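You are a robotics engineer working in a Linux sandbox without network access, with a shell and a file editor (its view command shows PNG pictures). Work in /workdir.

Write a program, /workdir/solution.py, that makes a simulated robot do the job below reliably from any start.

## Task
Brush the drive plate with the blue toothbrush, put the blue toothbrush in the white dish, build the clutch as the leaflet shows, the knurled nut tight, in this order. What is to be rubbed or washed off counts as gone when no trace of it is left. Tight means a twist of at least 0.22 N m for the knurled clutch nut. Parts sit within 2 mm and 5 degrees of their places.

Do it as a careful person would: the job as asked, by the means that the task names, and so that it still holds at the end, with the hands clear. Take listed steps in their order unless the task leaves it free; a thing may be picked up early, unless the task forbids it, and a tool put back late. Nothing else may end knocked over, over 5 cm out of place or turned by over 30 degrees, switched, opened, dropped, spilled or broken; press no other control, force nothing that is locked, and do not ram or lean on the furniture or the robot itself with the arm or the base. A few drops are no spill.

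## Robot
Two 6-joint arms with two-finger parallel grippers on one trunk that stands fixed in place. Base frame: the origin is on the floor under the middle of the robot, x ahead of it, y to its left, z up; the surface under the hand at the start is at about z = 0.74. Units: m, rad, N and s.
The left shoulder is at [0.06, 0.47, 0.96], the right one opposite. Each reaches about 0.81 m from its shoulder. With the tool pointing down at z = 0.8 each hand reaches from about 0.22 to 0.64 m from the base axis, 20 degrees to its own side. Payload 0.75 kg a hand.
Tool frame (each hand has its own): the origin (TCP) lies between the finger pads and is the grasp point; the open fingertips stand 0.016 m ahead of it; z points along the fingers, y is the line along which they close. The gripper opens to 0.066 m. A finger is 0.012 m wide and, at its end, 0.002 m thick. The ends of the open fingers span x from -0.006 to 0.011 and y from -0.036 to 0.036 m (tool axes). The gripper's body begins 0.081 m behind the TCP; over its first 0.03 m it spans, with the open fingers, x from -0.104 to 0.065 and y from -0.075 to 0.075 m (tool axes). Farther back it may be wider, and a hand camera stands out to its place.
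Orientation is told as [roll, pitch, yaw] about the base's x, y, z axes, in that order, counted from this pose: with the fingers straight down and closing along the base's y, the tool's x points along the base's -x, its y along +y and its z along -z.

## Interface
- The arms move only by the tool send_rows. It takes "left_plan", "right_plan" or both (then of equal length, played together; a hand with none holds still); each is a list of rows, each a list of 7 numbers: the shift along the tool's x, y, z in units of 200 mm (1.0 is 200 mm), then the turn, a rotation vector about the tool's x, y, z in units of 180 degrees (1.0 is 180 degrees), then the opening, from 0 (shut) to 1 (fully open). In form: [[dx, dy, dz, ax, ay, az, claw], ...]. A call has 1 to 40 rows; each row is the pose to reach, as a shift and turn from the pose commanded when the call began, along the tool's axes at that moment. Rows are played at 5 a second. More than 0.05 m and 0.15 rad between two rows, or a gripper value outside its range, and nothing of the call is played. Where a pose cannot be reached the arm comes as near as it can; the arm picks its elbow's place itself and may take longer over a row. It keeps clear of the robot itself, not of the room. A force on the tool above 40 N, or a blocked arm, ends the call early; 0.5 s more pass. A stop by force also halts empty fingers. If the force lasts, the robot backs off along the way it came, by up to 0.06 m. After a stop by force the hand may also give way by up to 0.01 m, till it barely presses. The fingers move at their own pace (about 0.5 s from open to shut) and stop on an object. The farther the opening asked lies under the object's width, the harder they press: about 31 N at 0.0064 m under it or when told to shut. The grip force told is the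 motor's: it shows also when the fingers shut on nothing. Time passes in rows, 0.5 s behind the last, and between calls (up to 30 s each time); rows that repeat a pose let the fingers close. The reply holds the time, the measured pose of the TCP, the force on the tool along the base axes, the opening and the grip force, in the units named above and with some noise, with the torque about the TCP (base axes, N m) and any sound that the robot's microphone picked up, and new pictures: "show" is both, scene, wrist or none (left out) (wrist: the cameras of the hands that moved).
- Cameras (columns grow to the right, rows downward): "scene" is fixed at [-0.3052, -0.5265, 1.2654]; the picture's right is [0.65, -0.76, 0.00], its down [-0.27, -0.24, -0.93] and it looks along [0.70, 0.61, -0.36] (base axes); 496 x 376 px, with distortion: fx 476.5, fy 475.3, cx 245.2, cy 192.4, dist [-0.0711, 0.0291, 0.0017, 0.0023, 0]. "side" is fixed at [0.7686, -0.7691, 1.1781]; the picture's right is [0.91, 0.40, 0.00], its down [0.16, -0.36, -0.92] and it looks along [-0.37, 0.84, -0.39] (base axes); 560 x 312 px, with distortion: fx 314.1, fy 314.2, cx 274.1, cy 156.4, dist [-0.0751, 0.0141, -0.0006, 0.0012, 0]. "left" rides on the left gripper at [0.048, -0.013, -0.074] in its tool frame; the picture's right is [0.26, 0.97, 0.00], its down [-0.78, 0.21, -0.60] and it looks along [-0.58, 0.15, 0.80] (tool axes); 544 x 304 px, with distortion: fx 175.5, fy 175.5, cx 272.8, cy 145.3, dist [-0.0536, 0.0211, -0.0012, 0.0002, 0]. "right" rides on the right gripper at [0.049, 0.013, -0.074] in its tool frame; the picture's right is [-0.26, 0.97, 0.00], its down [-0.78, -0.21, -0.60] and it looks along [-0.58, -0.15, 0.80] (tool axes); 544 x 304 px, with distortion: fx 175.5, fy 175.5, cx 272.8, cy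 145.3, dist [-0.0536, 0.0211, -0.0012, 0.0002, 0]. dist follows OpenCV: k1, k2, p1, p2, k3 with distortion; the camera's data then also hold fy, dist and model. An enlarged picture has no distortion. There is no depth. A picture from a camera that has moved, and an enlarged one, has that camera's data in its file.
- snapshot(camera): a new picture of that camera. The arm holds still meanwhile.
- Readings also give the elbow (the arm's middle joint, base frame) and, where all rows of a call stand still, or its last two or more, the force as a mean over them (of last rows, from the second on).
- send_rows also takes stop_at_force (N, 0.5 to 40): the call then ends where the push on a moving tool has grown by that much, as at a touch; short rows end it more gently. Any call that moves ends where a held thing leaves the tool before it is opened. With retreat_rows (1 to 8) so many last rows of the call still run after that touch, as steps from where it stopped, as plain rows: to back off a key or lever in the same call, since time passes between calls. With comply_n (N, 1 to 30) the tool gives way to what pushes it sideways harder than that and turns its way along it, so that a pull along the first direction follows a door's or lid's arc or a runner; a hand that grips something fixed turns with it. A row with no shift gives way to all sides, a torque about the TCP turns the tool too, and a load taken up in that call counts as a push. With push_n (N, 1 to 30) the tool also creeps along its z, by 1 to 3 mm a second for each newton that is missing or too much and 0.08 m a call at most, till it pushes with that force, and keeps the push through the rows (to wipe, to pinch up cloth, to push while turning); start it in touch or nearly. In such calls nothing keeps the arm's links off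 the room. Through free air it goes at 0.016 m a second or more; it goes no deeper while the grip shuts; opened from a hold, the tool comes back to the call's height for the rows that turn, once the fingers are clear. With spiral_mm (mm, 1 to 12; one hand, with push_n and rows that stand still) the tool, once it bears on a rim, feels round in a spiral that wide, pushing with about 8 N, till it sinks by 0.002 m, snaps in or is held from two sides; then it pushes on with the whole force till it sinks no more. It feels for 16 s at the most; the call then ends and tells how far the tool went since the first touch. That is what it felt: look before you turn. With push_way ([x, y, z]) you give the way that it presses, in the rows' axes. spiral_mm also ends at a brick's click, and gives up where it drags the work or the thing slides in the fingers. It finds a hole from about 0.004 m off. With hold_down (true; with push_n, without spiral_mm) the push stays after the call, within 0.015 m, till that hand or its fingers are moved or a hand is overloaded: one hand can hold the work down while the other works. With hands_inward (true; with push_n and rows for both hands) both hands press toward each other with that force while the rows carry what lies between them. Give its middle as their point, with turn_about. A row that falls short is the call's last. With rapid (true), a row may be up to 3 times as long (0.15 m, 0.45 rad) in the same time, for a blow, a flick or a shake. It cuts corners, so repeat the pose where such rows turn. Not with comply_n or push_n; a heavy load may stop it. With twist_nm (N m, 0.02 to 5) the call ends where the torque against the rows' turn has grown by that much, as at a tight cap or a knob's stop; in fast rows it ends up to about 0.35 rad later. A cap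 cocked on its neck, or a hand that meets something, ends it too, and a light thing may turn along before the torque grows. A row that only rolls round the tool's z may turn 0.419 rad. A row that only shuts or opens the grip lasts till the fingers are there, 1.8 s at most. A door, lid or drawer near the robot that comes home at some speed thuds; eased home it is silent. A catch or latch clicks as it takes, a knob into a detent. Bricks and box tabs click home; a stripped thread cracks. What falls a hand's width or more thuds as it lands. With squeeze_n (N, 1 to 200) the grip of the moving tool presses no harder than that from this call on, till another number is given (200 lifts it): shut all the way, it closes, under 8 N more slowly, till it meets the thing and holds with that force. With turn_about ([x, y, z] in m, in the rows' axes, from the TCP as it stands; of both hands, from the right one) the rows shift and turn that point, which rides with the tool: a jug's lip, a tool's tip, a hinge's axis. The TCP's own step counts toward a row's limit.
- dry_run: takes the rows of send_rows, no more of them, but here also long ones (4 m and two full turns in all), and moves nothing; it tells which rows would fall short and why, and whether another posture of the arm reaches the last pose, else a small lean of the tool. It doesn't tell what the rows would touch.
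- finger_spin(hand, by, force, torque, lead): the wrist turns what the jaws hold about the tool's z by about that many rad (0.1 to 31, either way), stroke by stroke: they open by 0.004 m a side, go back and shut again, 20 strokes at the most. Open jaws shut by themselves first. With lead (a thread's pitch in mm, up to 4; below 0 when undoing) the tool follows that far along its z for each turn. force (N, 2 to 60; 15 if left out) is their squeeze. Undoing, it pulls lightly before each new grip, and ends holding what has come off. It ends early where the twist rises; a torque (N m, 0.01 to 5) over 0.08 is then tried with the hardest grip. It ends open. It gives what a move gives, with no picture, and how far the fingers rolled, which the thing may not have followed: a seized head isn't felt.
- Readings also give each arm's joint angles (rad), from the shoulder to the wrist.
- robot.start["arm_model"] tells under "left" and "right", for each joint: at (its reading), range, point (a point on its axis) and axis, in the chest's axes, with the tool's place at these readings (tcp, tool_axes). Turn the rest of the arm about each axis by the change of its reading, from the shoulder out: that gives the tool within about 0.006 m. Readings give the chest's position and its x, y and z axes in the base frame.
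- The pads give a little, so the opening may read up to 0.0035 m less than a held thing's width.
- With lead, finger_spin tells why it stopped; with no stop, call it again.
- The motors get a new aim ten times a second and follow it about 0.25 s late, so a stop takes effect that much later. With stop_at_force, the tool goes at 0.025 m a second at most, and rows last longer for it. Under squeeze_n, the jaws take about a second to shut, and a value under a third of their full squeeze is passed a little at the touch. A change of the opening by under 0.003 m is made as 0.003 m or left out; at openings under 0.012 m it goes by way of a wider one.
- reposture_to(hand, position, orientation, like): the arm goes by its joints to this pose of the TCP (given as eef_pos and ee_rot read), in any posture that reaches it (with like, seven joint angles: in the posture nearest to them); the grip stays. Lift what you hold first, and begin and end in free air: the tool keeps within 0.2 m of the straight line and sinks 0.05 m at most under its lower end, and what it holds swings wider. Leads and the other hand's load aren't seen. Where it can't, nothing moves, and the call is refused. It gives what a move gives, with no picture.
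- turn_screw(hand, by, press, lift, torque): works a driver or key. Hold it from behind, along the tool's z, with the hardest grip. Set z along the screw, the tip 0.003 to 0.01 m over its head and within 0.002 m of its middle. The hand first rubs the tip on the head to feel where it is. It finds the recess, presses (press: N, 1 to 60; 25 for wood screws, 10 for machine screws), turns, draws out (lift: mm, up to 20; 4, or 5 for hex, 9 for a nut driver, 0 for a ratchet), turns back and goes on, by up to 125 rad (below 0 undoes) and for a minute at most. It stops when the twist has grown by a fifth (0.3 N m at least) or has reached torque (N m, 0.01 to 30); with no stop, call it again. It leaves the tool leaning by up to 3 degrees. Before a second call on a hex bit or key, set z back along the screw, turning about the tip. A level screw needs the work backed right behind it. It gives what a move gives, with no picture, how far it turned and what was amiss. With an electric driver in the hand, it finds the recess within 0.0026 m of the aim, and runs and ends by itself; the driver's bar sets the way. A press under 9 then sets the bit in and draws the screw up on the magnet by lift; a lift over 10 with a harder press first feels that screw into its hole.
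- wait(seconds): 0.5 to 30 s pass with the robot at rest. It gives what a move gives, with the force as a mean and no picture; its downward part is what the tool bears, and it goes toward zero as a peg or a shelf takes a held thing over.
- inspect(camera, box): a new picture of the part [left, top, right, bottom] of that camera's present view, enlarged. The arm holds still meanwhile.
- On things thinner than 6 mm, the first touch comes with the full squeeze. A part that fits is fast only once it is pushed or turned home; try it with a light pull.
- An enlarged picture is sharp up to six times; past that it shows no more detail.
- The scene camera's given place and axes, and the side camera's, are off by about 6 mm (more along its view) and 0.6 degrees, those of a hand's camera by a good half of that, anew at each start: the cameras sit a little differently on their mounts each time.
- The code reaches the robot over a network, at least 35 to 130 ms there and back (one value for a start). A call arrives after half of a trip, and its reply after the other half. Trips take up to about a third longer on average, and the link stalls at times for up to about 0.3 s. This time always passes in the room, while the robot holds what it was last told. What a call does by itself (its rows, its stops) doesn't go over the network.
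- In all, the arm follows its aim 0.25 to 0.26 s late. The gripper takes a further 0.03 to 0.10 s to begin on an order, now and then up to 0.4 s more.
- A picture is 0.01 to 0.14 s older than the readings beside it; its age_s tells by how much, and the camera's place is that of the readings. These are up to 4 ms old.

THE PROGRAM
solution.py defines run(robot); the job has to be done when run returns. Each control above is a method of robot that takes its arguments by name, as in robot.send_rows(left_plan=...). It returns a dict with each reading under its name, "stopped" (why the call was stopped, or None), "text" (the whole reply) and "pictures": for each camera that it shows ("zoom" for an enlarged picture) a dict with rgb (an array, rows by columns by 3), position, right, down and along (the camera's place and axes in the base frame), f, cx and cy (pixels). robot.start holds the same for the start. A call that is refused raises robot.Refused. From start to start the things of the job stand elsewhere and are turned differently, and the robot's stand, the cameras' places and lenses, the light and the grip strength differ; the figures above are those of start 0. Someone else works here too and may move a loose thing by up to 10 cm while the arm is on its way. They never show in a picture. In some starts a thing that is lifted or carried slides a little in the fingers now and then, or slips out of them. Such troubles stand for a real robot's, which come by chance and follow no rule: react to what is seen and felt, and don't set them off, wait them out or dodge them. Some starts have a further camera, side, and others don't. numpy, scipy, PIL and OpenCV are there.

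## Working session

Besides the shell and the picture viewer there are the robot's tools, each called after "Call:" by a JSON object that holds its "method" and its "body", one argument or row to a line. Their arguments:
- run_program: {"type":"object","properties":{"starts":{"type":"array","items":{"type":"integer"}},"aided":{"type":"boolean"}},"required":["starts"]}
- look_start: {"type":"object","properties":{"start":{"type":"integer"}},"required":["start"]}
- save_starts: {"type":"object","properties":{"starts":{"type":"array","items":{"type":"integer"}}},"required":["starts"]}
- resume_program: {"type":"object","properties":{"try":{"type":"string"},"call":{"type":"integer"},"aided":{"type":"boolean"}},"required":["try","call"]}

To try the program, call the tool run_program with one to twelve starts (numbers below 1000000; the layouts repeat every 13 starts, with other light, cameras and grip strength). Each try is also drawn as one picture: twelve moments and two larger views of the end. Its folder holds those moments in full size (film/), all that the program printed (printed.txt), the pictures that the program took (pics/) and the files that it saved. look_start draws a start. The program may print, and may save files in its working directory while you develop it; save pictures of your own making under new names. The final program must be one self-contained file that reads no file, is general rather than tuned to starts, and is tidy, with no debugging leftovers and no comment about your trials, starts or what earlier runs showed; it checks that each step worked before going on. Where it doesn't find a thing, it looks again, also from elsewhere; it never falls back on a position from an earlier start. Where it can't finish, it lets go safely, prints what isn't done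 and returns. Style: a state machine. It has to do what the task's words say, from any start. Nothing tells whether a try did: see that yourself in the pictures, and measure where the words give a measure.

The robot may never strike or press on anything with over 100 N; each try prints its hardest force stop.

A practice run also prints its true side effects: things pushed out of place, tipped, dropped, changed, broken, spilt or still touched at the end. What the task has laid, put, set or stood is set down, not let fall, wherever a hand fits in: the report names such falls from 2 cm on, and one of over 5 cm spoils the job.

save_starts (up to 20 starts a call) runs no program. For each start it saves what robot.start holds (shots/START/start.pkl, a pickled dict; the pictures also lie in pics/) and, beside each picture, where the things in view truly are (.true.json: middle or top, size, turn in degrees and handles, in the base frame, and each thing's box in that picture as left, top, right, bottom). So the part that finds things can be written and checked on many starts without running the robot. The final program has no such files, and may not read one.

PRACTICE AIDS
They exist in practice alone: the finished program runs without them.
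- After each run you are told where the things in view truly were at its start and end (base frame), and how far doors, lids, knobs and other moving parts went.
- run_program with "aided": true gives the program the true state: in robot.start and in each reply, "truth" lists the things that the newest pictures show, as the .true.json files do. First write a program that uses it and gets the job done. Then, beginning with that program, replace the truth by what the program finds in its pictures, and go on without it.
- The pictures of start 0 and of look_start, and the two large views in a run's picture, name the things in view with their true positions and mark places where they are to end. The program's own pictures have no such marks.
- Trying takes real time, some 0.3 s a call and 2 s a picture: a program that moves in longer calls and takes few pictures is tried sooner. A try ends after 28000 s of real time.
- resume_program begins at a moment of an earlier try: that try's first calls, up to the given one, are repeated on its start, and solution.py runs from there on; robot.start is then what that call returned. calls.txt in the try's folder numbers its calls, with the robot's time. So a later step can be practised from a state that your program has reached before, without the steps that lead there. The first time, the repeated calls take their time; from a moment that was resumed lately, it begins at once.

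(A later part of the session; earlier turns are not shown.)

```bash
cd /workdir && cat src/k_hand.py
```

```text
# ----------------------------------------------------------------------------- a hand at work

class Mishap(Exception):
    """A step went wrong in a way that a fresh look may mend."""


class Search:
    """Where an opening may be, given the places at which a part has met its rim."""

    GRID = np.stack(np.meshgrid(*[np.arange(-4, 4.01, 0.2)] * 2), -1) * MM

    def __init__(self, window):
        self.window = window
        self.belief = (1 + np.sum(self.GRID ** 2, -1) / MM ** 2) ** -2.0

    def missed(self, place):
        self.belief *= 1 - 0.85 * np.exp(-np.sum((self.GRID - place) ** 2, -1) / self.window ** 2)

    def best(self):
        chance = cv2.GaussianBlur(self.belief, (0, 0), 0.6 * self.window / (0.2 * MM))
        return np.r_[self.GRID[np.unravel_index(np.argmax(chance), chance.shape)], 0]


PLAIN_SHARE = {PLATE: 0.6, BRUSH: 0.93}       # a fit that finds this much of the outline needs no rival


class Hand(Arm):
    """An arm at work: it looks at things, takes them and sets them down."""

    def __init__(self, robot, name, world):
        super().__init__(robot, name)
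        self.world, self.calibration = world, Calibration(self)
        self.held = None            # the thing in the hand
        self.hold = None            # the grip that was chosen for it
        self.grasp = None           # the tool's pose in that thing's frame, as last seen

    # -- travelling

    def bulk(self):
        """Points on the hand and on what it holds, in the tool frame."""
        points = np.r_[finger_points(max(self.width, self.claw * OPENING)), BODY]
        return np.r_[points, move(inv(self.grasp), self.held.kind.points)] if self.held else points

    def travel(self, T):
        """Go to a pose, as low as is safe but over everything on the way."""
        points = self.bulk()
        poses = [self.tool_at(q) for q in [self.goal] + self.sweep(self.joints_for(T))]
        lifts = np.pad([self.world.lift(move(P, points)) for P in poses], 1, "edge")
        way = [self.raised(P, lifts[k:k + 3].max()) for k, P in enumerate(poses)]
        route = self.line(way[0], 15 * MM) + [self.joints_for(way[0])] * int(lifts[0] > 10 * MM)
        for start, end in zip(way, way[1:]):
            route += self.line(end, 40 * MM, start)
        route += [route[-1]] * int(lifts[-1] > 10 * MM) + self.line(T, 12 * MM, way[-1])
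        self.need(self.send(route + route[-1:], learn=length(route[-1] - self.goal)))

    def need(self, arrived):
        """Raise a mishap if a move was cut short or the held thing has gone."""
        if self.held and (self.width < 0.5 * self.hold.width or self.says("left the tool")):
            lost = self.let_go()
            self.world.drop(lost)
            raise Mishap(f"the {lost.kind.name} slipped out of the hand")
        if not arrived:
            raise Mishap(f"the {self.name} arm was stopped")

    def park(self):
        side = np.sign(self.chain.shoulder[1])
        self.travel(pose(self.chain.shoulder + [0.32 if self.held else 0.24, 0.04 * side, -0.02], leaning(0.15 * side, 0)))

    def view_pose(self, point, distance, turn=0.0, lean=0.0):
        """A pose from which the camera sees a point behind the fingers."""
        home, points = self.bearing(point), self.bulk()
        for farther in (0, 0.03, 0.06):
            for angle in sorted(np.arange(-0.3, 1.1, 0.05), key=lambda angle: abs(angle - lean)):
                R = rot(polar(angle, home - np.pi / 2)) @ leaning(home + turn, 0)
                ray = unit(R @ [-0.3, self.mount[1, 3] * (40 if self.held else -5), 1.0])
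                T = pose(point - ray * (distance + farther) - R @ self.mount[:3, 3], R)
                if self.strain(T) < 4 and self.world.clearance(move(T, points)) >= 20 * MM:
                    return T
        return None

    def view(self, point, distance, turn=0.0, lean=0.0):
        """Go where the camera sees a point; False if there is no such place."""
        self.claw = self.claw if self.held else 1.0
        T = self.view_pose(point, distance, turn, lean)
        if T is not None:
            self.travel(T)
        return T is not None

    # -- looking

    def picture(self, points, margin=0.0, of_held=False):
        """A picture enlarged round points in the room, with the fingers and a brush in them struck out."""
        points = (points[:, None] + polar(margin, spokes(4))).reshape(-1, 3)
        view = self.look(move(inv(self.tool @ self.mount), points))
        mask_fingers(view, self.width, self.mount)
        if self.held and self.held.kind is BRUSH and not of_held:
            mask(view, move(inv(self.grasp @ self.mount), BRUSH.points))
        return view

    def camera(self, view):
        return self.tool_at(view.q) @ self.mount

    def hiders(self, view, thing):
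        """What may hide a thing, with its pose in the camera."""
        back = inv(self.camera(view))
        near = [(other.kind.shape, back @ other.T) for other in self.world.things
                if other is not thing and other.kind.shape.solids
                and length(other.middle - thing.middle) < other.kind.radius + thing.kind.radius + 0.02]
        if self.held and self.held is not thing:
            near.append((self.held.kind.shape, inv(self.grasp @ self.mount)))
        return near

    def learn_mount(self, least):
        """Find how the camera sits on the hand, from the fingers at two openings.
        False if less than that share of their outline shows, or the two pictures disagree."""
        T, sights = inv(self.mount), []
        for width in (0.6 * OPENING, OPENING):
            self.grip(width)
            shape = finger_shape(self.width, self.mount)
            sights.append((self.look(move(T, shape.rows[:, :3]), 0.3), shape))

        def guess(view, shape):
            matches = [view.match(shape, shifted(T, UP * depth), 0.14 * view.f, blur=1.5)
                       for depth in np.arange(-21, 22, 3) * MM]
            return pose(max(matches, key=lambda match: match[0])[1][:3, 3], T[:3, :3])

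        fits = max(([refine(shape, start, [(view, np.eye(4), [])], scatter(8 * MM, 0.01), 10, T)
                     for view, shape in sights] for start in [guess(*sight) for sight in sights]),
                   key=lambda fits: fits[0].share + fits[1].share)
        self.note("mount", *sights[0], fits[0])
        self.note("mount", *sights[1], fits[1])
        if min(fit.share for fit in fits) < least or length((fits[0].T - fits[1].T)[:3, 3]) > 1.8 * MM:
            return False
        for fit in fits:
            self.calibration.add_mount(fit)
        return True

    def seek(self, view, thing, doubt, turn):
        """Fit a thing that may be this far off its pose to a picture."""
        spread = self.calibration.doubt(view, thing.T, thing.spot) + thing.spread(doubt, turn)
        fit = locate(view, thing.kind.shape, inv(self.camera(view)) @ thing.T,
                     spread + scatter(2.5 * MM, DEG) * thing.landmark, self.hiders(view, thing))
        if thing.kind in DISCS and thing.level is None and other_disc(view, thing.kind, fit.T):
            fit.share = 0.0
        return fit

    def credit(self, view, thing, doubt, turn):
        """How much a picture speaks for a thing, and its pose there. A loose fit needs much of the outline in view."""
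        fit = self.seek(view, thing, doubt, turn)
        if thing.kind is BRUSH and not brush_colours(view, fit.T, thing.lying):
            fit.share = 0.0
        in_view = 1.0 if thing.level else fit.count / (0.4 * len(thing.kind.shape.rows))
        return min(fit.share, in_view), self.camera(view) @ fit.T

    def hunt(self, view, kind, place):
        """The thing that best fits a wide picture, if one may have fallen round a place."""
        for other in self.world.all(kind):
            if not other.fitted:
                mask(view, move(inv(self.camera(view)), other.points))
        camera = self.camera(view)
        matches = [view.match(kind.shape, inv(camera) @ T, 110, blur=2.0, step=2)
                   for height in np.arange(4, 80, 14) * MM
                   for T, _ in Thing(kind, flat(*place[:2], TABLE + height)).postures(0.0, 0.8)]
        credit, T = max((self.credit(view, Thing(kind, camera @ T, None), 8 * MM, np.pi)
                         for _, T in sorted(matches, key=lambda match: -match[0])[:5]), key=lambda found: found[0])
        return [Thing(kind, T, None)] if credit > 0.5 else []

    def sight(self, thing, doubt, turn, view=None):
        """Look at a thing that may be this far off its pose, and correct the pose.
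        A landmark also improves the calibration. False if the thing is not there."""
        calibration = self.calibration
        view = view or self.picture(thing.points, 3 * doubt + 3 * MM)
        fit = self.seek(view, thing, doubt, turn)
        self.note("sight", view, thing.kind, fit, thing.T)
        if fit.share < 0.5 or fit.count < 20:
            return False
        if thing.landmark:
            if thing.spot not in calibration.spots:
                thing.spot = Spot(self.camera(view) @ fit.T, thing.level)
            calibration.add(view, thing.spot, fit)
            fit = refine(thing.kind.shape, fit.T, [(view, np.eye(4), self.hiders(view, thing))],
                         calibration.doubt(view, thing.spot.T, thing.spot), 2,
                         inv(self.camera(view)) @ thing.spot.T)
        thing.T = self.camera(view) @ fit.T
        if thing.level is not None and not (thing.lying or thing.kind is BRUSH):
            thing.T = flat(*(thing.middle - UP * thing.kind.height / 2), yaw_of(thing.T))
        return True

    def recognise(self, thing, aside=0.0, lean=0.0):
        """Look at a thing from close by, in whichever way it may lie; False if it is not there."""
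        if not self.view(thing.middle, 0.12 + 0.8 * min(thing.kind.radius, 0.1), aside, lean):
            return False
        doubt, enough = (8 * MM, PLAIN_SHARE.get(thing.kind, 0.8)) if thing.level else (14 * MM, 0.9)
        turn = np.pi if thing.kind in LANDMARKS and not thing.known else 8 * DEG
        view, thing.spot = self.picture(thing.points, 3 * doubt + 3 * MM), None
        for other in self.world.all(SPRING) if thing.kind is SPRING else []:
            if other is not thing and other.fitted:
                mask(view, move(inv(self.camera(view)), other.points))
        before, best, needed = (thing.T, thing.level), None, 0.0
        for thing.T, thing.level in [before] + thing.postures(self.bearing(thing.middle)):
            share, _ = self.credit(view, thing, doubt, turn)
            least = 0.7 if thing.level is None else 0.6 if thing.kind is BRUSH else 0.5
            if share > max(needed + 0.07 * (thing.level != before[1]), least):
                best, needed = (thing.T, thing.level), share + 0.05
                if share > enough:
                    break
        thing.T, thing.level = best or before
        if not (self.sight(thing, doubt, turn, view) and best):
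            thing.T, thing.level = before
            return False
        on_table = flat(*thing.T[:2, 3], TABLE, yaw_of(thing.T))
        if thing.level is None and thing.sits_in(on_table):
            thing.T, thing.level = on_table, TABLE
        if thing.rest and not thing.rest.known and thing.level:
            self.see_rest(view, thing)
        thing.known = True
        return True

    def see_rest(self, view, disc):
        """Find how the rest under a disc is turned."""
        rest, camera = disc.rest, self.camera(view)
        rest.T = flat(*disc.T[:2, 3], disc.T[2, 3] - REST, yaw_of(rest.T))
        fit = locate(view, rest.kind.shape, inv(camera) @ rest.T,
                     scatter(np.array([2, 2, 0.5]) * MM, np.array([0.3, 0.3, 6]) * DEG), self.hiders(view, rest))
        self.note("sight", view, rest.kind, fit, rest.T)
        T = camera @ fit.T if fit.share > 0.5 else rest.T
        rest.T, rest.known = flat(*T[:2, 3], TABLE, yaw_of(T)), True

    def note(self, *what):
        pass

    def calibrate(self, thing, distance):
        """Look at a thing from five sides, to find the errors in the arm's readings."""
        sides = [(1.1, 0, 0), (1, 1.2, 0.3), (1, -1.2, 0.15), (1, 0, 0.6), (0.9, -0.3, 0.1)]
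        seen, doubt, turn = set(), 15 * MM, 5 * DEG
        for k, (scale, aside, lean) in enumerate(sides + sides[:2]):
            if (k % 5 not in seen and self.view(thing.middle, distance * scale, aside, lean)
                    and self.sight(thing, doubt, turn)):
                seen, doubt, turn = seen | {k % 5}, 2 * MM, DEG
        return len(seen) >= 4

    def check_hold(self, loose):
        """See how the thing lies in the hand; `loose` widens the search for it."""
        kind, G = self.held.kind, self.grasp
        self.held.T = self.tool @ inv(G)
        view = self.picture(self.held.points, 5 * MM * loose + 3 * MM, of_held=True)
        pads = carry(flat(*move(G, TIP), np.arctan2(-G[0, 1], G[1, 1])))
        turns = np.array([0.4, 1.5, 0.3] if kind is BRUSH else [0.4, 1, 1 if kind in DISCS else 2]) * DEG
        spread = pads @ scatter(np.array([1, 0.3, 0.5]) * MM, turns) @ pads.T
        fit, wide = (locate(view, kind.shape, inv(G @ self.mount), spread * scale ** 2, self.hiders(view, self.held))
                     for scale in (loose, 6))
        self.note("hold", view, kind, fit, self.held.T, wide)
        if wide.share > max(fit.share + 0.07, 0.55):
            fit = wide
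        if fit.share > 0.42 and fit.count > 12:
            self.grasp = inv(self.mount @ fit.T)

    # -- taking and setting down

    def reach(self, thing, grip, rise):
        """Bring the open fingers down from a height into place for a grip on a thing."""
        self.claw = grip.opening / OPENING
        self.travel(shifted(thing.T @ grip.T, UP * rise))
        if not self.sight(thing, 2 * MM, 1.5 * DEG):
            raise Mishap(f"the {thing.kind.name} is not where it was")
        T = thing.T @ grip.T
        self.need(self.poise(shifted(T, UP * 5 * MM), within=1.0 * MM))
        for attempt in range(5):
            self.need(self.stroke(shifted(T, -UP * 1.2 * MM * grip.flush), 9 * MM, not grip.flush))
            miss = self.miss(T)
            self.note("take", miss)
            if length(miss[:2]) < 1.5 * MM and (grip.flush or abs(miss[2]) < grip.slack):
                break

    def take(self, thing, grip):
        """Come down on a thing, close on it and lift it."""
        self.reach(thing, grip, thing.kind.height + 14 * MM)
        self.grip(0, 6, squeeze_n=200)
        G = inv(thing.T) @ self.tool
        self.note("closed", self.miss(thing.T @ grip.T))
        if not -4 * MM < self.width - grip.width < 2.5 * MM:
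            self.release(grip.opening, 30 * MM)
            raise Mishap(f"the fingers missed the {thing.kind.name}")
        self.held, self.hold = thing, grip
        self.grasp = G @ pose((0, (inv(G) @ grip.T)[1, 3], 0))
        self.world.things.remove(thing)
        self.burden(thing.kind.weight)
        self.need(self.slide(self.raised(thing.T @ grip.T, 35 * MM), 6 * MM))
        self.check_hold(2.5)

    def let_go(self):
        """Give the held thing back to the world, where the hand last had it."""
        thing, self.held = self.held, None
        thing.T, thing.spot, thing.rest, thing.level = self.tool @ inv(self.grasp), None, None, None
        self.world.things.append(thing)
        self.burden(-thing.kind.weight)
        return thing

    def release(self, opening, rise):
        """Open the fingers and draw the hand straight up."""
        if self.held:
            self.let_go()
        self.ease()
        self.grip(opening)
        self.slide(self.raised(self.tool, rise), 6 * MM)

    def held_miss(self, T):
        """By what the held thing is off from a pose."""
        return (self.tool @ inv(self.grasp))[:3, 3] - T[:3, 3]

    def enter(self, gate, depth, window):
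        """Peck the held part that deep past a rim that it meets at the pose `gate`; False if it will not go."""
        search, bias = Search(window), np.zeros(3)
        for _ in range(12):
            aim = search.best()
            self.need(self.stroke(shifted(gate, aim + bias - UP * (depth + 2.7 * MM)) @ self.grasp, depth + 8 * MM))
            miss = self.held_miss(gate)
            self.note("peck", miss, aim, bias)
            if miss[2] < -depth:
                return True
            search.missed(miss[:2])
            bias[:2] = np.clip(bias + 0.5 * (aim - miss), -1.5 * MM, 1.5 * MM)[:2]
        return False

    def settle(self, T):
        """Lower the held part to a pose until it bears; the height by which it stays short."""
        self.need(self.slide(shifted(T, -UP * 1.5 * MM) @ self.grasp, 3 * MM))
        for beyond in (3.5 * MM, 5.5 * MM):
            if self.held_miss(T)[2] > 1.5 * MM:
                self.need(self.slide(shifted(T, -UP * beyond) @ self.grasp, 3 * MM))
        self.note("settle", self.held_miss(T))
        return self.held_miss(T)[2]

    def set_down(self, place):
        """Stand the held thing in a place and let go of it."""
        thing = self.held
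        self.travel(shifted(place, UP * 20 * MM) @ self.grasp)
        self.check_hold(1.5)
        low = max(0.0, -move(self.grasp, finger_points(self.width))[:, 2].min())
        self.need(self.poise(shifted(place, UP * (low + 5 * MM)) @ self.grasp, within=1.5 * MM))
        self.need(self.stroke(shifted(place, UP * (low - 0.7 * MM)) @ self.grasp, 8 * MM))
        self.note("set", self.held_miss(place))
        self.release(self.width + 10 * MM, 40 * MM)
        thing.T = flat(*thing.T[:2, 3], place[2, 3], yaw_of(thing.T) - yaw_of(place)) @ pose(axes=place[:3, :3])
        thing.level = TABLE if tilt_of(place) < DEG else None
```

```bash
cd /workdir && cat src/m_job.py
```

```text
# ----------------------------------------------------------------------------- the job

RUBBING = 0.55              # the way that the bristles go on each eighth of the plate
UNDER_BRUSH = flat(-21 * MM, 0, 0)      # the place of the brush's rest
DISH_FLOOR = 4.5 * MM
NUT_ON, NUT_HOME, PITCH = 97.5 * MM, 90 * MM, 1.25 * MM
# The parts in the leaflet's order, with the heights of their undersides.
STEPS = ([(FRICTION, 45.8 * MM), (STEEL, 49.8 * MM), (FRICTION, 51.8 * MM), (PLATE, 52.4 * MM)]
         + [(SPRING, 55.4 * MM)] * 7 + [(COVER, 77.6 * MM), (NUT, NUT_ON)])
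# The rims that a part has to pass on its way down, and the play that it has there.
GATES = {PLATE: [(STUD_TOP, 2 * MM), (SHAFT_TOP, 1.2 * MM)], COVER: [(PLATE_TOP, 1.2 * MM)],
         NUT: [(STUD_TOP, 1 * MM)]}


class Job(Team):
    """The state machine. Each state is a method that returns the next one. After a mishap the
    job takes up again at its phase: the state that decides what the present task still needs."""

    PATIENCE = 60               # states that may pass without progress

    def __init__(self, robot):
        super().__init__(robot)
        self.phase, self.tries = self.calibrate_left, 0
        self.shots = []
        self.stained = list(spokes(8, FIRST_SECTOR + np.pi / 8))    # where the plate is still to be brushed
        self.rounds = 0
        self.cleared = False        # no part lies too close to the jig
        self.seating = None         # the part that was let go on the jig, and its place there
        self.misfits = 0            # times that the part in the hand was offered to its place
        self.coaxings = 0           # times that a hanging disc was drawn toward its seat
        self.turned = 0.0           # how far the nut has been turned
        self.undone = ["brush the drive plate", "put the toothbrush in the dish", "build the clutch",
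                       "tighten the nut"]

    def run(self):
        state = self.phase
        while state:
            self.tries += 1
            if self.tries > self.PATIENCE:
                state = self.begin(self.give_up) if self.phase not in (self.give_up, self.finish) else None
            try:
                state = state and state()
            except Exception as trouble:
                print(f"Trouble: {trouble}.")
                self.note(trouble)
                state = self.recover
        print("Not done: " + "; ".join(self.undone) + "." if self.undone else "The job is done.")

    def note(self, trouble):
        pass

    def begin(self, phase, done=None):
        """Go on to a phase, having made progress."""
        self.phase, self.tries = phase, 0
        if done:
            self.undone.remove(done)
        return phase

    def recover(self):
        """Draw the hand that was at work straight up and clear."""
        hand = self.out
        hand.ease()
        if not hand.held and hand.claw == 0:
            hand.grip(hand.width + 12 * MM)
        lift = max(20 * MM, self.world.lift(move(hand.tool, hand.bulk())))
        if hand.tool[2, 3] < TABLE + 0.16:
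            hand.need(hand.slide(hand.raised(hand.tool, lift), 6 * MM))
        if hand.held:
            hand.check_hold(3)
        fallen = hand.held and hand.held.kind is BRUSH and hand.hold.flush
        return self.right_brush if fallen and self.phase != self.give_up else self.phase

    def give_up(self):
        """Put down what is still held."""
        for hand in self.hands:
            if hand.held and self.tries < 8:
                self.lay_brush() if hand.held.kind is BRUSH else self.put_down(hand)
            elif hand.held:
                self.use(hand).slide(shifted(hand.tool, UP * (TABLE - hand.tool[2, 3])), 4 * MM, stop_at_force=10)
                hand.release(hand.width + 10 * MM, 50 * MM)
        return self.begin(self.finish)

    def finish(self):
        self.out.park()

    # -- getting to know the arms and the table

    def first_scan(self, hand):
        for place, least in zip(SCANS[hand.name], (0.8, 0.75, 0.7, 0.6)):
            self.scan(hand, [place])
            if hand.learn_mount(least):
                break
        else:
            raise Mishap(f"the {hand.name} camera does not show the fingers")
        self.shots = [shot for shot in self.shots if shot[0] is not hand] + self.scan(hand)

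    def calibrate_left(self):
        self.world.things.clear()
        self.first_scan(self.left)
        jigs = Chart(self.shots, STOCK[JIG][0]).things(JIG, self.world)
        if not (jigs and self.left.calibrate(jigs[0], 0.23)):
            raise Mishap("the jig is not to be seen")
        self.world.add(jigs[0])
        self.take_stock(self.shots)
        return self.begin(self.calibrate_right)

    def calibrate_right(self):
        """The left hand sees the plate before and after the right one, in case it is moved meanwhile."""
        plate = self.find(self.left, self.loose(PLATE)[0])
        before = plate.T
        self.first_scan(self.right)
        calibrated = self.right.calibrate(plate, 0.17)
        by_right, plate.T = plate.T, before
        if not (calibrated and self.use(self.left).recognise(plate) and length(plate.T[:2, 3] - before[:2, 3]) < 4 * MM):
            raise Mishap("the drive plate is not where it was")
        self.align(plate.T[:3, 3], by_right[:3, 3])
        return self.begin(self.survey)

    def survey(self):
        """Enter all things anew, now that the pictures fit together, and look again for those missing."""
        self.world.things = self.world.all(JIG) + self.world.all(PLATE)
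        if not self.take_stock(self.shots):
            self.take_stock([shot for hand in self.hands for shot in self.scan(hand, shift=(-0.06, 0.1))])
        for brush in self.world.all(BRUSH):
            self.world.add(Thing(BRUSH_REST, brush.T @ UNDER_BRUSH))
        return self.begin(self.brush)

    # -- brushing

    def brush(self):
        hand = self.right
        if self.left.held:
            self.put_down(self.left)
        if hand.held and hand.held.kind is not BRUSH:
            self.put_down(hand)
        if not hand.held:
            return self.take_brush
        return self.rub if self.stained else self.inspect_plate

    def take_brush(self):
        hand, plate = self.right, self.loose(PLATE)[0]
        brush = self.find(hand, self.loose(BRUSH)[0])
        if brush.level is not None and brush.T[2, 2] > np.cos(4 * DEG):
            self.world.one(BRUSH_REST).T = brush.T @ UNDER_BRUSH
        using = cache(lambda grip: self.planner.righting(hand, brush, grip.T) if brush.lying
                      else (self.planner.rubbing(hand, plate, grip.T).mean(), None))
        grip, _, _ = self.planner.best(hand, brush, using)
        if not grip:
            raise Mishap("the toothbrush is out of reach")
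        self.take(hand, brush, grip)
        return self.right_brush if grip.flush else self.phase

    def right_brush(self):
        """Lay a toothbrush that had fallen over down on its bristles."""
        hand, brush = self.right, self.right.held
        _, place = self.planner.righting(hand, brush, hand.hold.T)
        path = place @ righting_path(hand.hold.T)
        hand.travel(shifted(path[0], UP * 25 * MM))
        hand.need(hand.poise(shifted(path[0], UP * 12 * MM), within=2 * MM))
        hand.need(hand.slide(path[0], 4 * MM))
        hand.need(hand.send([hand.joints_for(T) for T in (*path, path[-1])], squeeze_n=8))
        hand.note("flip", hand.miss(path[-1]))
        hand.release(hand.width + 8 * MM, 0)
        brush.T, brush.level = place @ pose(-BRUSH_HEAD * [1, 0, 0]) @ ON_BRISTLES, TABLE
        hand.need(hand.slide(hand.tool @ pose(-UP * 30 * MM), 6 * MM))
        return self.take_brush

    def turn_plate(self):
        """Move and turn the plate so that the brush reaches what is left to do."""
        hand, grasp = self.right, self.right.grasp
        costs_at = cache(lambda x, y: self.planner.rubbing(hand, Thing(PLATE, flat(x, y, TABLE)), grasp))

        def brushing(plate, _):
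            angles = np.array(self.stained) + yaw_of(plate.T) - hand.bearing(plate.middle)
            return 2 * costs_at(*plate.T[:2, 3])[np.floor(angles / (np.pi / 4)).astype(int) % 8].mean()

        if self.tries > 10:
            self.lay_brush()
        self.shift(self.loose(PLATE)[0], hand, brushing)
        return self.brush

    def rub(self):
        """Rub one part of the plate, as low as makes the bristles drag. The plate creeps under
        them, so it is looked at anew each time."""
        hand = self.right
        plate = self.find(hand, self.loose(PLATE)[0])
        self.use(hand).check_hold(2)
        slid = step_of(inv(hand.hold.T) @ hand.grasp)
        if length(slid[:3]) > 10 * MM or length(slid[3:]) > 18 * DEG:
            self.lay_brush()
            return self.brush
        for angle in self.stained:
            T, half, cost = self.planner.stroke(hand, plate, angle, hand.grasp)
            if cost < AWKWARD:
                break
        else:
            return self.turn_plate
        bristles = move(inv(hand.grasp), BRISTLES)
        reach = length((move(T, bristles) - hand.chain.shoulder)[:2])
        hand.travel(shifted(T, UP * 17 * MM))
        hand.need(hand.poise(shifted(T, UP * 7.5 * MM), bristles, 2.5 * MM))
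        plate.known, height, lag, rubbed = False, 7.5 * MM, 0.0, 0.0
        while rubbed < RUBBING:
            bears = lag > 3.5 * MM
            if not bears:
                height -= 0.7 * MM + 0.6 * max(0.0, hand.miss(T, bristles)[2] - 1 * MM)
            elif lag > 10 * MM:
                height += 0.7 * MM
            if abs(height) > 12 * MM:
                raise Mishap("the bristles do not run on the drive plate")
            middle, swing = hand.joints_for(shifted(T, UP * height)), half + np.clip(lag, 0, 6 * MM)
            hand.goal = np.r_[hand.goal[0], middle[1:]]
            sides = (0, -1, -1, 0, 1, 1) * (3 if bears else 1)
            hand.need(hand.send([middle + np.eye(6)[0] * side * swing / reach for side in sides]))
            lag = (hand.goal[0] - hand.q[0]) * reach
            rubbed += 12 * max(swing - lag, 4 * MM) * (bears and lag > 3 * MM)
            hand.note("rub", height, lag, hand.miss(T, bristles)[2])
        hand.need(hand.slide(hand.raised(hand.tool, 40 * MM), 8 * MM))
        self.stained.remove(angle)
        return self.begin(self.brush)

    def inspect_plate(self):
        """Look at the plate from several sides for brown that is left."""
        hand = self.right
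        plate, tints = self.find(hand, self.loose(PLATE)[0]), []
        for aside, lean in ((0, 0.6), (-0.9, 0.4), (0.9, 0.3), (0, 0)):
            if self.use(hand).view(plate.middle, 0.19, aside, lean):
                view = hand.picture(plate.points, 25 * MM)
                if hand.sight(plate, 3 * MM, 3 * DEG, view):
                    tints.append(browning(view, inv(hand.camera(view)) @ plate.T))
                    hand.note("tint", tints[-1] / 10)
            if len(tints) > 1 and np.isfinite(tints).any(0).all():
                break
        if not tints:
            raise Mishap("the drive plate is not to be seen")
        brown = np.any(np.nan_to_num(tints) > CLEAN, 0).reshape(8, 2).any(1)
        self.rounds += 1
        if brown.any() and self.rounds < 4:
            self.stained = list(spokes(8, FIRST_SECTOR + np.pi / 8)[brown])
            return self.begin(self.brush)
        return self.begin(self.stow, None if brown.any() else "brush the drive plate")

    def lay_brush(self):
        """Lay the toothbrush in the dish, on its bristles."""
        hand = self.right
        dish = self.find(hand, self.loose(DISH)[0])
        lying = pose((BRISTLES[0], 0, DISH_FLOOR)) @ SCRUBBING
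        places = [flat(*dish.T[:2, 3], TABLE, yaw_of(dish.T) + turn + askew * DEG) @ lying
                  for turn in (0, np.pi) for askew in (0, -8, 8)]
        place = self.planner.place_for(self.use(hand), places, 25 * MM)
        if place is None:
            raise Mishap("the dish is out of reach")
        hand.set_down(place)

    def stow(self):
        """Put the toothbrush in the dish, and see that it lies there."""
        if self.right.held:
            self.lay_brush()
        brush, dish = self.find(self.right, self.loose(BRUSH)[0]), self.find(self.right, self.loose(DISH)[0])
        if np.all(np.abs(move(inv(dish.T), brush.points)[:, :2]) < np.array([118, 48]) * MM):
            return self.begin(self.build, "put the toothbrush in the dish")
        return self.take_brush

    # -- building

    @property
    def step(self):
        return STEPS[sum(thing.fitted for thing in self.world.things)]

    def seats(self):
        """The poses in which the next part may sit on the jig."""
        (kind, height), jig = self.step, self.world.one(JIG).T
        if kind is SPRING:
            standing = [spring.T[:3, 3] for spring in self.world.all(SPRING) if spring.fitted]
            return [flat(*hole[:2], jig[2, 3] + height, yaw) for hole in move(self.world.one(PLATE).T, HOLES)
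                    for yaw in HEADINGS if all(length(hole - other) > 15 * MM for other in standing)]
        yaws = spokes(round(2 * np.pi / kind.shape.period), KEY) if kind.shape.period else HEADINGS
        return [jig @ flat(0, 0, height, yaw) for yaw in yaws]

    def round_shaft(self, part):
        """Whether a disc hangs round the jig's shaft."""
        x, y, z = part.T[:3, 3] - self.world.one(JIG).T[:3, 3]
        return part.kind in DISCS and np.hypot(x, y) < 24 * MM and z < STUD_TOP

    def places(self, part):
        """The poses in which the part may be let go on the jig, and how high over them it is brought there."""
        places, height = self.seats(), self.step[1]
        if part.kind in DISCS:
            places, height = [shifted(seat, UP * (HUB_TOP + 2 * MM - height)) for seat in places], HUB_TOP + 2 * MM
        if self.round_shaft(part):
            return [place for place in places if abs(yaw_of(inv(place) @ part.T)) < 65 * DEG], 25 * MM
        return places, 20 * MM if part.kind is SPRING else STUD_TOP + 11 * MM - height

    def build(self):
        if self.right.held:
            self.put_down(self.right)
        if self.left.held:
            return self.fit_part
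        return self.check_seat if self.seating else self.take_part if self.cleared else self.clear_jig

    def clear_jig(self):
        """Move away the parts that the growing clutch would shut in."""
        hand, jig = self.left, self.world.one(JIG)
        for part in self.world.all(NUT) + self.world.all(COVER) + self.world.all(SPRING):
            if self.tries < 12 and not part.moves and length(part.middle - jig.middle) < 0.17:
                cost = min(self.planner.taking_later(hand, part), 4 * AWKWARD)
                if cost > AWKWARD / 2 and self.shift(
                        part, hand, lambda part, _: self.planner.taking_later(hand, part), 3 * cost):
                    return self.build
        self.cleared = True
        return self.begin(self.build)

    def take_part(self):
        """Take the next part, the farthest first. What the left hand cannot use as it lies is moved first."""
        hand = self.left
        part = max(self.loose(self.step[0]),
                   key=lambda part: (part.level is None) + length(part.middle - hand.chain.shoulder))
        near = length((part.middle - hand.chain.shoulder)[:2]) < hand.REACH
        part = self.find(hand if near else self.right, part)
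        seats = sorted(self.seats(), key=lambda seat: abs(yaw_of(inv(seat) @ part.T)))
        for seat in seats:
            if part.sits_in(seat):
                self.seating = part, seat
                return self.check_seat
        placing = self.planner.placing(hand, part, *self.places(part))
        grip, _, cost = self.planner.best(hand, part, placing) if near else (None, None, np.inf)
        in_line = abs(yaw_of(inv(seats[0]) @ part.T)) < 4.5 * DEG
        if self.round_shaft(part) and (cost == np.inf or in_line and self.coaxings < 3):
            self.seating = part, seats[0]
            return self.coax_disc
        limit = cost - 3 * (1 + part.moves)
        if limit < 1 or not self.shift(part, hand, lambda part, limit: self.planner.best(hand, part, placing, limit)[2], limit):
            self.take(hand, part, grip)
        self.misfits = self.coaxings = 0
        return self.build

    def coax_disc(self):
        """Draw a disc that hangs on the hub's edge over it, so that it drops into its seat."""
        hand, grip = self.use(self.left), self.planner.coaxing(self.left, self.seating[0])
        self.coaxings += 1 if grip else 3
        if grip:
            hand.reach(self.world.one(JIG), grip, 22 * MM)
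            hand.grip(grip.width, 5)
            hand.release(grip.width + 6 * MM, 57 * MM)
        return self.check_seat

    def fit_part(self):
        hand, (kind, height), part = self.use(self.left), self.step, self.left.held
        part.T = hand.tool @ inv(hand.grasp)
        places, rise = self.places(part)
        place = self.planner.place_for(hand, places, rise)
        self.misfits += 1
        if place is None or self.misfits > 3:
            self.put_down(hand)
            part.known = False
            return self.build
        if not self.round_shaft(part):
            hand.travel(shifted(place, UP * rise) @ hand.grasp)
            hand.check_hold(2)
        fit = self.fit_disc if kind in DISCS else self.fit_spring if kind is SPRING else self.fit_on_shaft
        self.seating = part, fit(place, height)
        hand.release(hand.width + (5 if kind in DISCS else 9) * MM, 57 * MM if kind in DISCS else 38 * MM)
        return self.check_seat

    def line_up(self, base, place, rim):
        """Hold the part just over the rim that it has to pass, and see both from there.
        `place` gives the part's pose at a height, from the pose of its base."""
        hand = self.left
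        hand.need(hand.poise(place(rim + 4 * MM) @ hand.grasp, inv(hand.grasp)[:3, 3]))
        hand.check_hold(1)
        hand.sight(base, 0.7 * MM, 0.4 * DEG)
        hand.need(hand.poise(place(rim + 4 * MM) @ hand.grasp, inv(hand.grasp)[:3, 3]))

    def fit_disc(self, place, height):
        """The inner finger stops on the hub, so the disc goes on with its far side low and drops the rest."""
        hand, jig = self.left, self.world.one(JIG)
        yaw = yaw_of(inv(jig.T) @ place)

        def dipped(lift):
            """The disc's pose, dipped as far as its seat allows, and the stud behind the inner finger.
            In the hand, a disc looks a little farther from the camera than it is."""
            tips, fingers = (move(hand.grasp, finger_points(hand.width + 2 * MM, back)) for back in (0, 60 * MM))
            near = unit(np.r_[tips.mean(0)[:2], 0])
            inner = (tips @ near).min()
            top = HUB_TOP + max(0.0, 0.6 * MM - tips[:, 2].min())
            for dip in np.linspace(np.clip((top - height - 0.8 * MM) / (inner + 50 * MM), 0, 5 * DEG), 0, 11):
                T = flat(0, 0, 0, yaw) @ pose(UP * (top - dip * inner), rot(np.cross(near, UP) * dip))
                if JIG.shape.distance(move(T, fingers) + UP * MM).min() > -0.8 * MM:
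                    break
            ahead = unit((jig.middle - (hand.tool @ hand.mount)[:3, 3]) * [1, 1, 0])
            return shifted(jig.T @ T, UP * lift + ahead * 0.35 * MM)

        hand.need(hand.slide(dipped(18 * MM) @ hand.grasp, 8 * MM))
        self.line_up(jig, dipped, 5 * MM)
        bias = np.zeros(3)
        for leeway in np.linspace(0, 1, 8):
            hand.need(hand.stroke(shifted(dipped(-1 * MM), bias) @ hand.grasp, 10 * MM))
            miss = hand.held_miss(dipped(0))
            hand.note("disc", miss, yaw_of(inv(dipped(0)) @ hand.tool @ inv(hand.grasp)), dipped(0))
            if length(miss[:2]) < (0.5 + 0.6 * leeway) * MM and miss[2] < (0.8 + 2.4 * leeway) * MM:
                return jig.T @ flat(0, 0, height, yaw)
            bias[:2] = np.clip(bias - 0.4 * miss, -0.8 * MM, 0.8 * MM)[:2]
        raise Mishap(f"the {hand.held.kind.name} does not go onto the hub")

    def fit_spring(self, place, height):
        hand, plate = self.left, self.world.one(PLATE)
        hole = (inv(plate.T) @ place)[:3, 3] * [1, 1, 0]

        def at(z):
            return flat(*move(plate.T, hole + UP * z), yaw_of(place))

        self.line_up(plate, at, FACE)
        if not hand.enter(at(FACE), 1.9 * MM, 0.9 * MM):
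            raise Mishap("the spring does not go into its hole")
        hand.settle(at(2 * MM))
        # The plate has play on its key. If it has come to stand askew, the spring draws it back.
        round_way = unit(np.cross(UP, plate.T[:3, :3] @ hole))
        askew = (wrap(yaw_of(inv(self.world.one(JIG).T) @ plate.T) - KEY) * length(hole)
                 + hand.held_miss(at(0)) @ round_way)
        if abs(askew) > 1.7 * MM:
            hand.need(hand.slide(shifted(hand.tool_at(hand.goal), -0.7 * askew * round_way), 1 * MM))
            hand.note("draw", askew, hand.held_miss(at(3 * MM)) @ round_way)
        return at(3 * MM)

    def fit_on_shaft(self, place, height):
        hand, jig, kind = self.left, self.world.one(JIG), self.left.held.kind
        yaw, top = yaw_of(inv(jig.T) @ place), GATES[kind][0][0]

        def at(z, twist=0):
            return jig.T @ flat(0, 0, z, yaw + twist * DEG)

        hand.need(hand.slide(at(top + 10 * MM) @ hand.grasp, 6 * MM))
        self.line_up(jig, at, top)
        if not all(hand.enter(at(rim), 2.8 * MM, play) for rim, play in GATES[kind]):
            raise Mishap(f"the {kind.name} does not go onto the shaft")
        for twist in (0, 2, 0, -2, 4, -4) if kind is PLATE else (0, 0):
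            if hand.settle(at(height, twist)) < 2.5 * MM:
                if twist:
                    hand.settle(at(height))
                return at(height)
        raise Mishap(f"the {kind.name} does not go home")

    def follow_plate(self):
        """See how the drive plate stands on its key now; the move by which it got there."""
        plate = self.world.one(PLATE)
        before = plate.T
        self.left.sight(plate, 0.7 * MM, 1.5 * DEG)
        for spring in self.world.all(SPRING):
            spring.T = plate.T @ inv(before) @ spring.T if spring.fitted else spring.T
        return plate.T @ inv(before)

    def sits(self, part, seat):
        """Whether a part is seen at its seat, from where the hand is or else from two more sides.
        If not, it is left at the pose in which it was seen last."""
        hand, seen = self.use(self.left), seat
        for side, doubt in ((None, 0.7 * MM), ((0, 0.1), 1 * MM), ((0.9, 0.4), 4 * MM)):
            part.T, part.level = seat, None
            if side and not hand.view(part.middle, 0.12 + 0.8 * part.kind.radius, *side):
                continue
            if part.kind is SPRING:
                part.T = seat = self.follow_plate() @ seat
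            if hand.sight(part, doubt, 3 * DEG):
                seen = part.T
                if part.sits_in(seat):
                    return True
        part.T = seen
        return False

    def check_seat(self):
        part, seat = self.seating
        sits, self.seating = self.sits(part, seat), None
        if not sits:
            raise Mishap(f"the {part.kind.name} does not sit in its place")
        part.T, part.level, part.fitted = flat(*part.T[:2, 3], seat[2, 3], yaw_of(part.T)), seat[2, 3], True
        if part.kind is NUT:
            return self.begin(self.tighten, "build the clutch")
        return self.begin(self.build)

    # -- tightening

    def tighten(self):
        """Turn the nut stroke by stroke, until it has twice in a row withstood the wrist."""
        hand, jig, nut = self.use(self.left), self.world.one(JIG), self.world.one(NUT)
        travel = 2 * np.pi * (NUT_ON - NUT_HOME) / PITCH

        def at(yaw, lift=0.0):
            height = max(NUT_HOME, NUT_ON - PITCH * (self.turned + first - yaw) / (2 * np.pi))
            return flat(*move(jig.T, UP * (height + lift)), yaw) @ grasp

        grasp, first, last = self.planner.turns(hand, nut)
        hand.claw = NUT_OPENING / OPENING
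        hand.travel(at(first, 30 * MM))
        hand.sight(jig, 0.7 * MM, 0.4 * DEG)
        hand.need(hand.poise(at(first, 6 * MM)))
        stops = 0
        while stops < 2:
            if length(hand.miss(at(first, 0.5 * MM))) > 1.5 * MM:
                hand.need(hand.poise(at(first, 0.5 * MM), within=1.2 * MM))
            hand.ease()
            hand.grip(0)
            if abs(hand.width - 2 * NUT.radius + 1.5 * MM) > 3.5 * MM:
                raise Mishap("the fingers missed the knurled nut")
            slow = stops > 0 or self.turned > travel + 1.5
            yaws = np.arange(first, max(last, first - 1) if slow else last, -0.03 if slow else -0.13)[1:]
            twist = 0.36 if slow and self.turned < travel + 4 else 0.26
            arrived = hand.send([hand.joints_for(at(yaw, -0.6 * MM)) for yaw in yaws], twist_nm=twist)
            hand.need(arrived or hand.says("the torque grew"))
            stroke = (first - yaw_of(hand.tool @ inv(grasp)) + 0.5) % (2 * np.pi) - 0.5
            hand.note("turn", stroke / DEG / 1e3, self.turned / DEG / 1e3, twist, hand.miss(at(first - stroke)), hand.torque)
            self.turned += max(0.0, stroke)
            stops = 0 if arrived or self.turned < travel - 2 else stops + 1
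            hand.grip(NUT_OPENING, 3)
            if stops < 2:
                back = np.linspace(first - stroke, first + 0.03, 2 + int(abs(stroke) / 0.35))[1:]
                lift = PITCH * (first - back) / (2 * np.pi) * (self.turned < travel)
                hand.need(hand.send([hand.joints_for(at(yaw, z + 0.5 * MM)) for yaw, z in zip(back, lift)]
                                    + [hand.joints_for(at(first, 0.5 * MM))] * 2, rapid=True))
            self.tries += 0.5
            if self.tries > self.PATIENCE:
                raise Mishap("the knurled nut does not come tight")
        hand.release(NUT_OPENING, 38 * MM)
        if not self.sits(nut, jig.T @ flat(0, 0, NUT_HOME)):
            self.turned = travel - 2 * np.pi * max(0.0, nut.T[2, 3] - jig.T[2, 3] - NUT_HOME) / PITCH
            raise Mishap("the knurled nut is not down on the cover")
        return self.begin(self.finish, "tighten the nut")


def run(robot):
    Job(robot).run()
```

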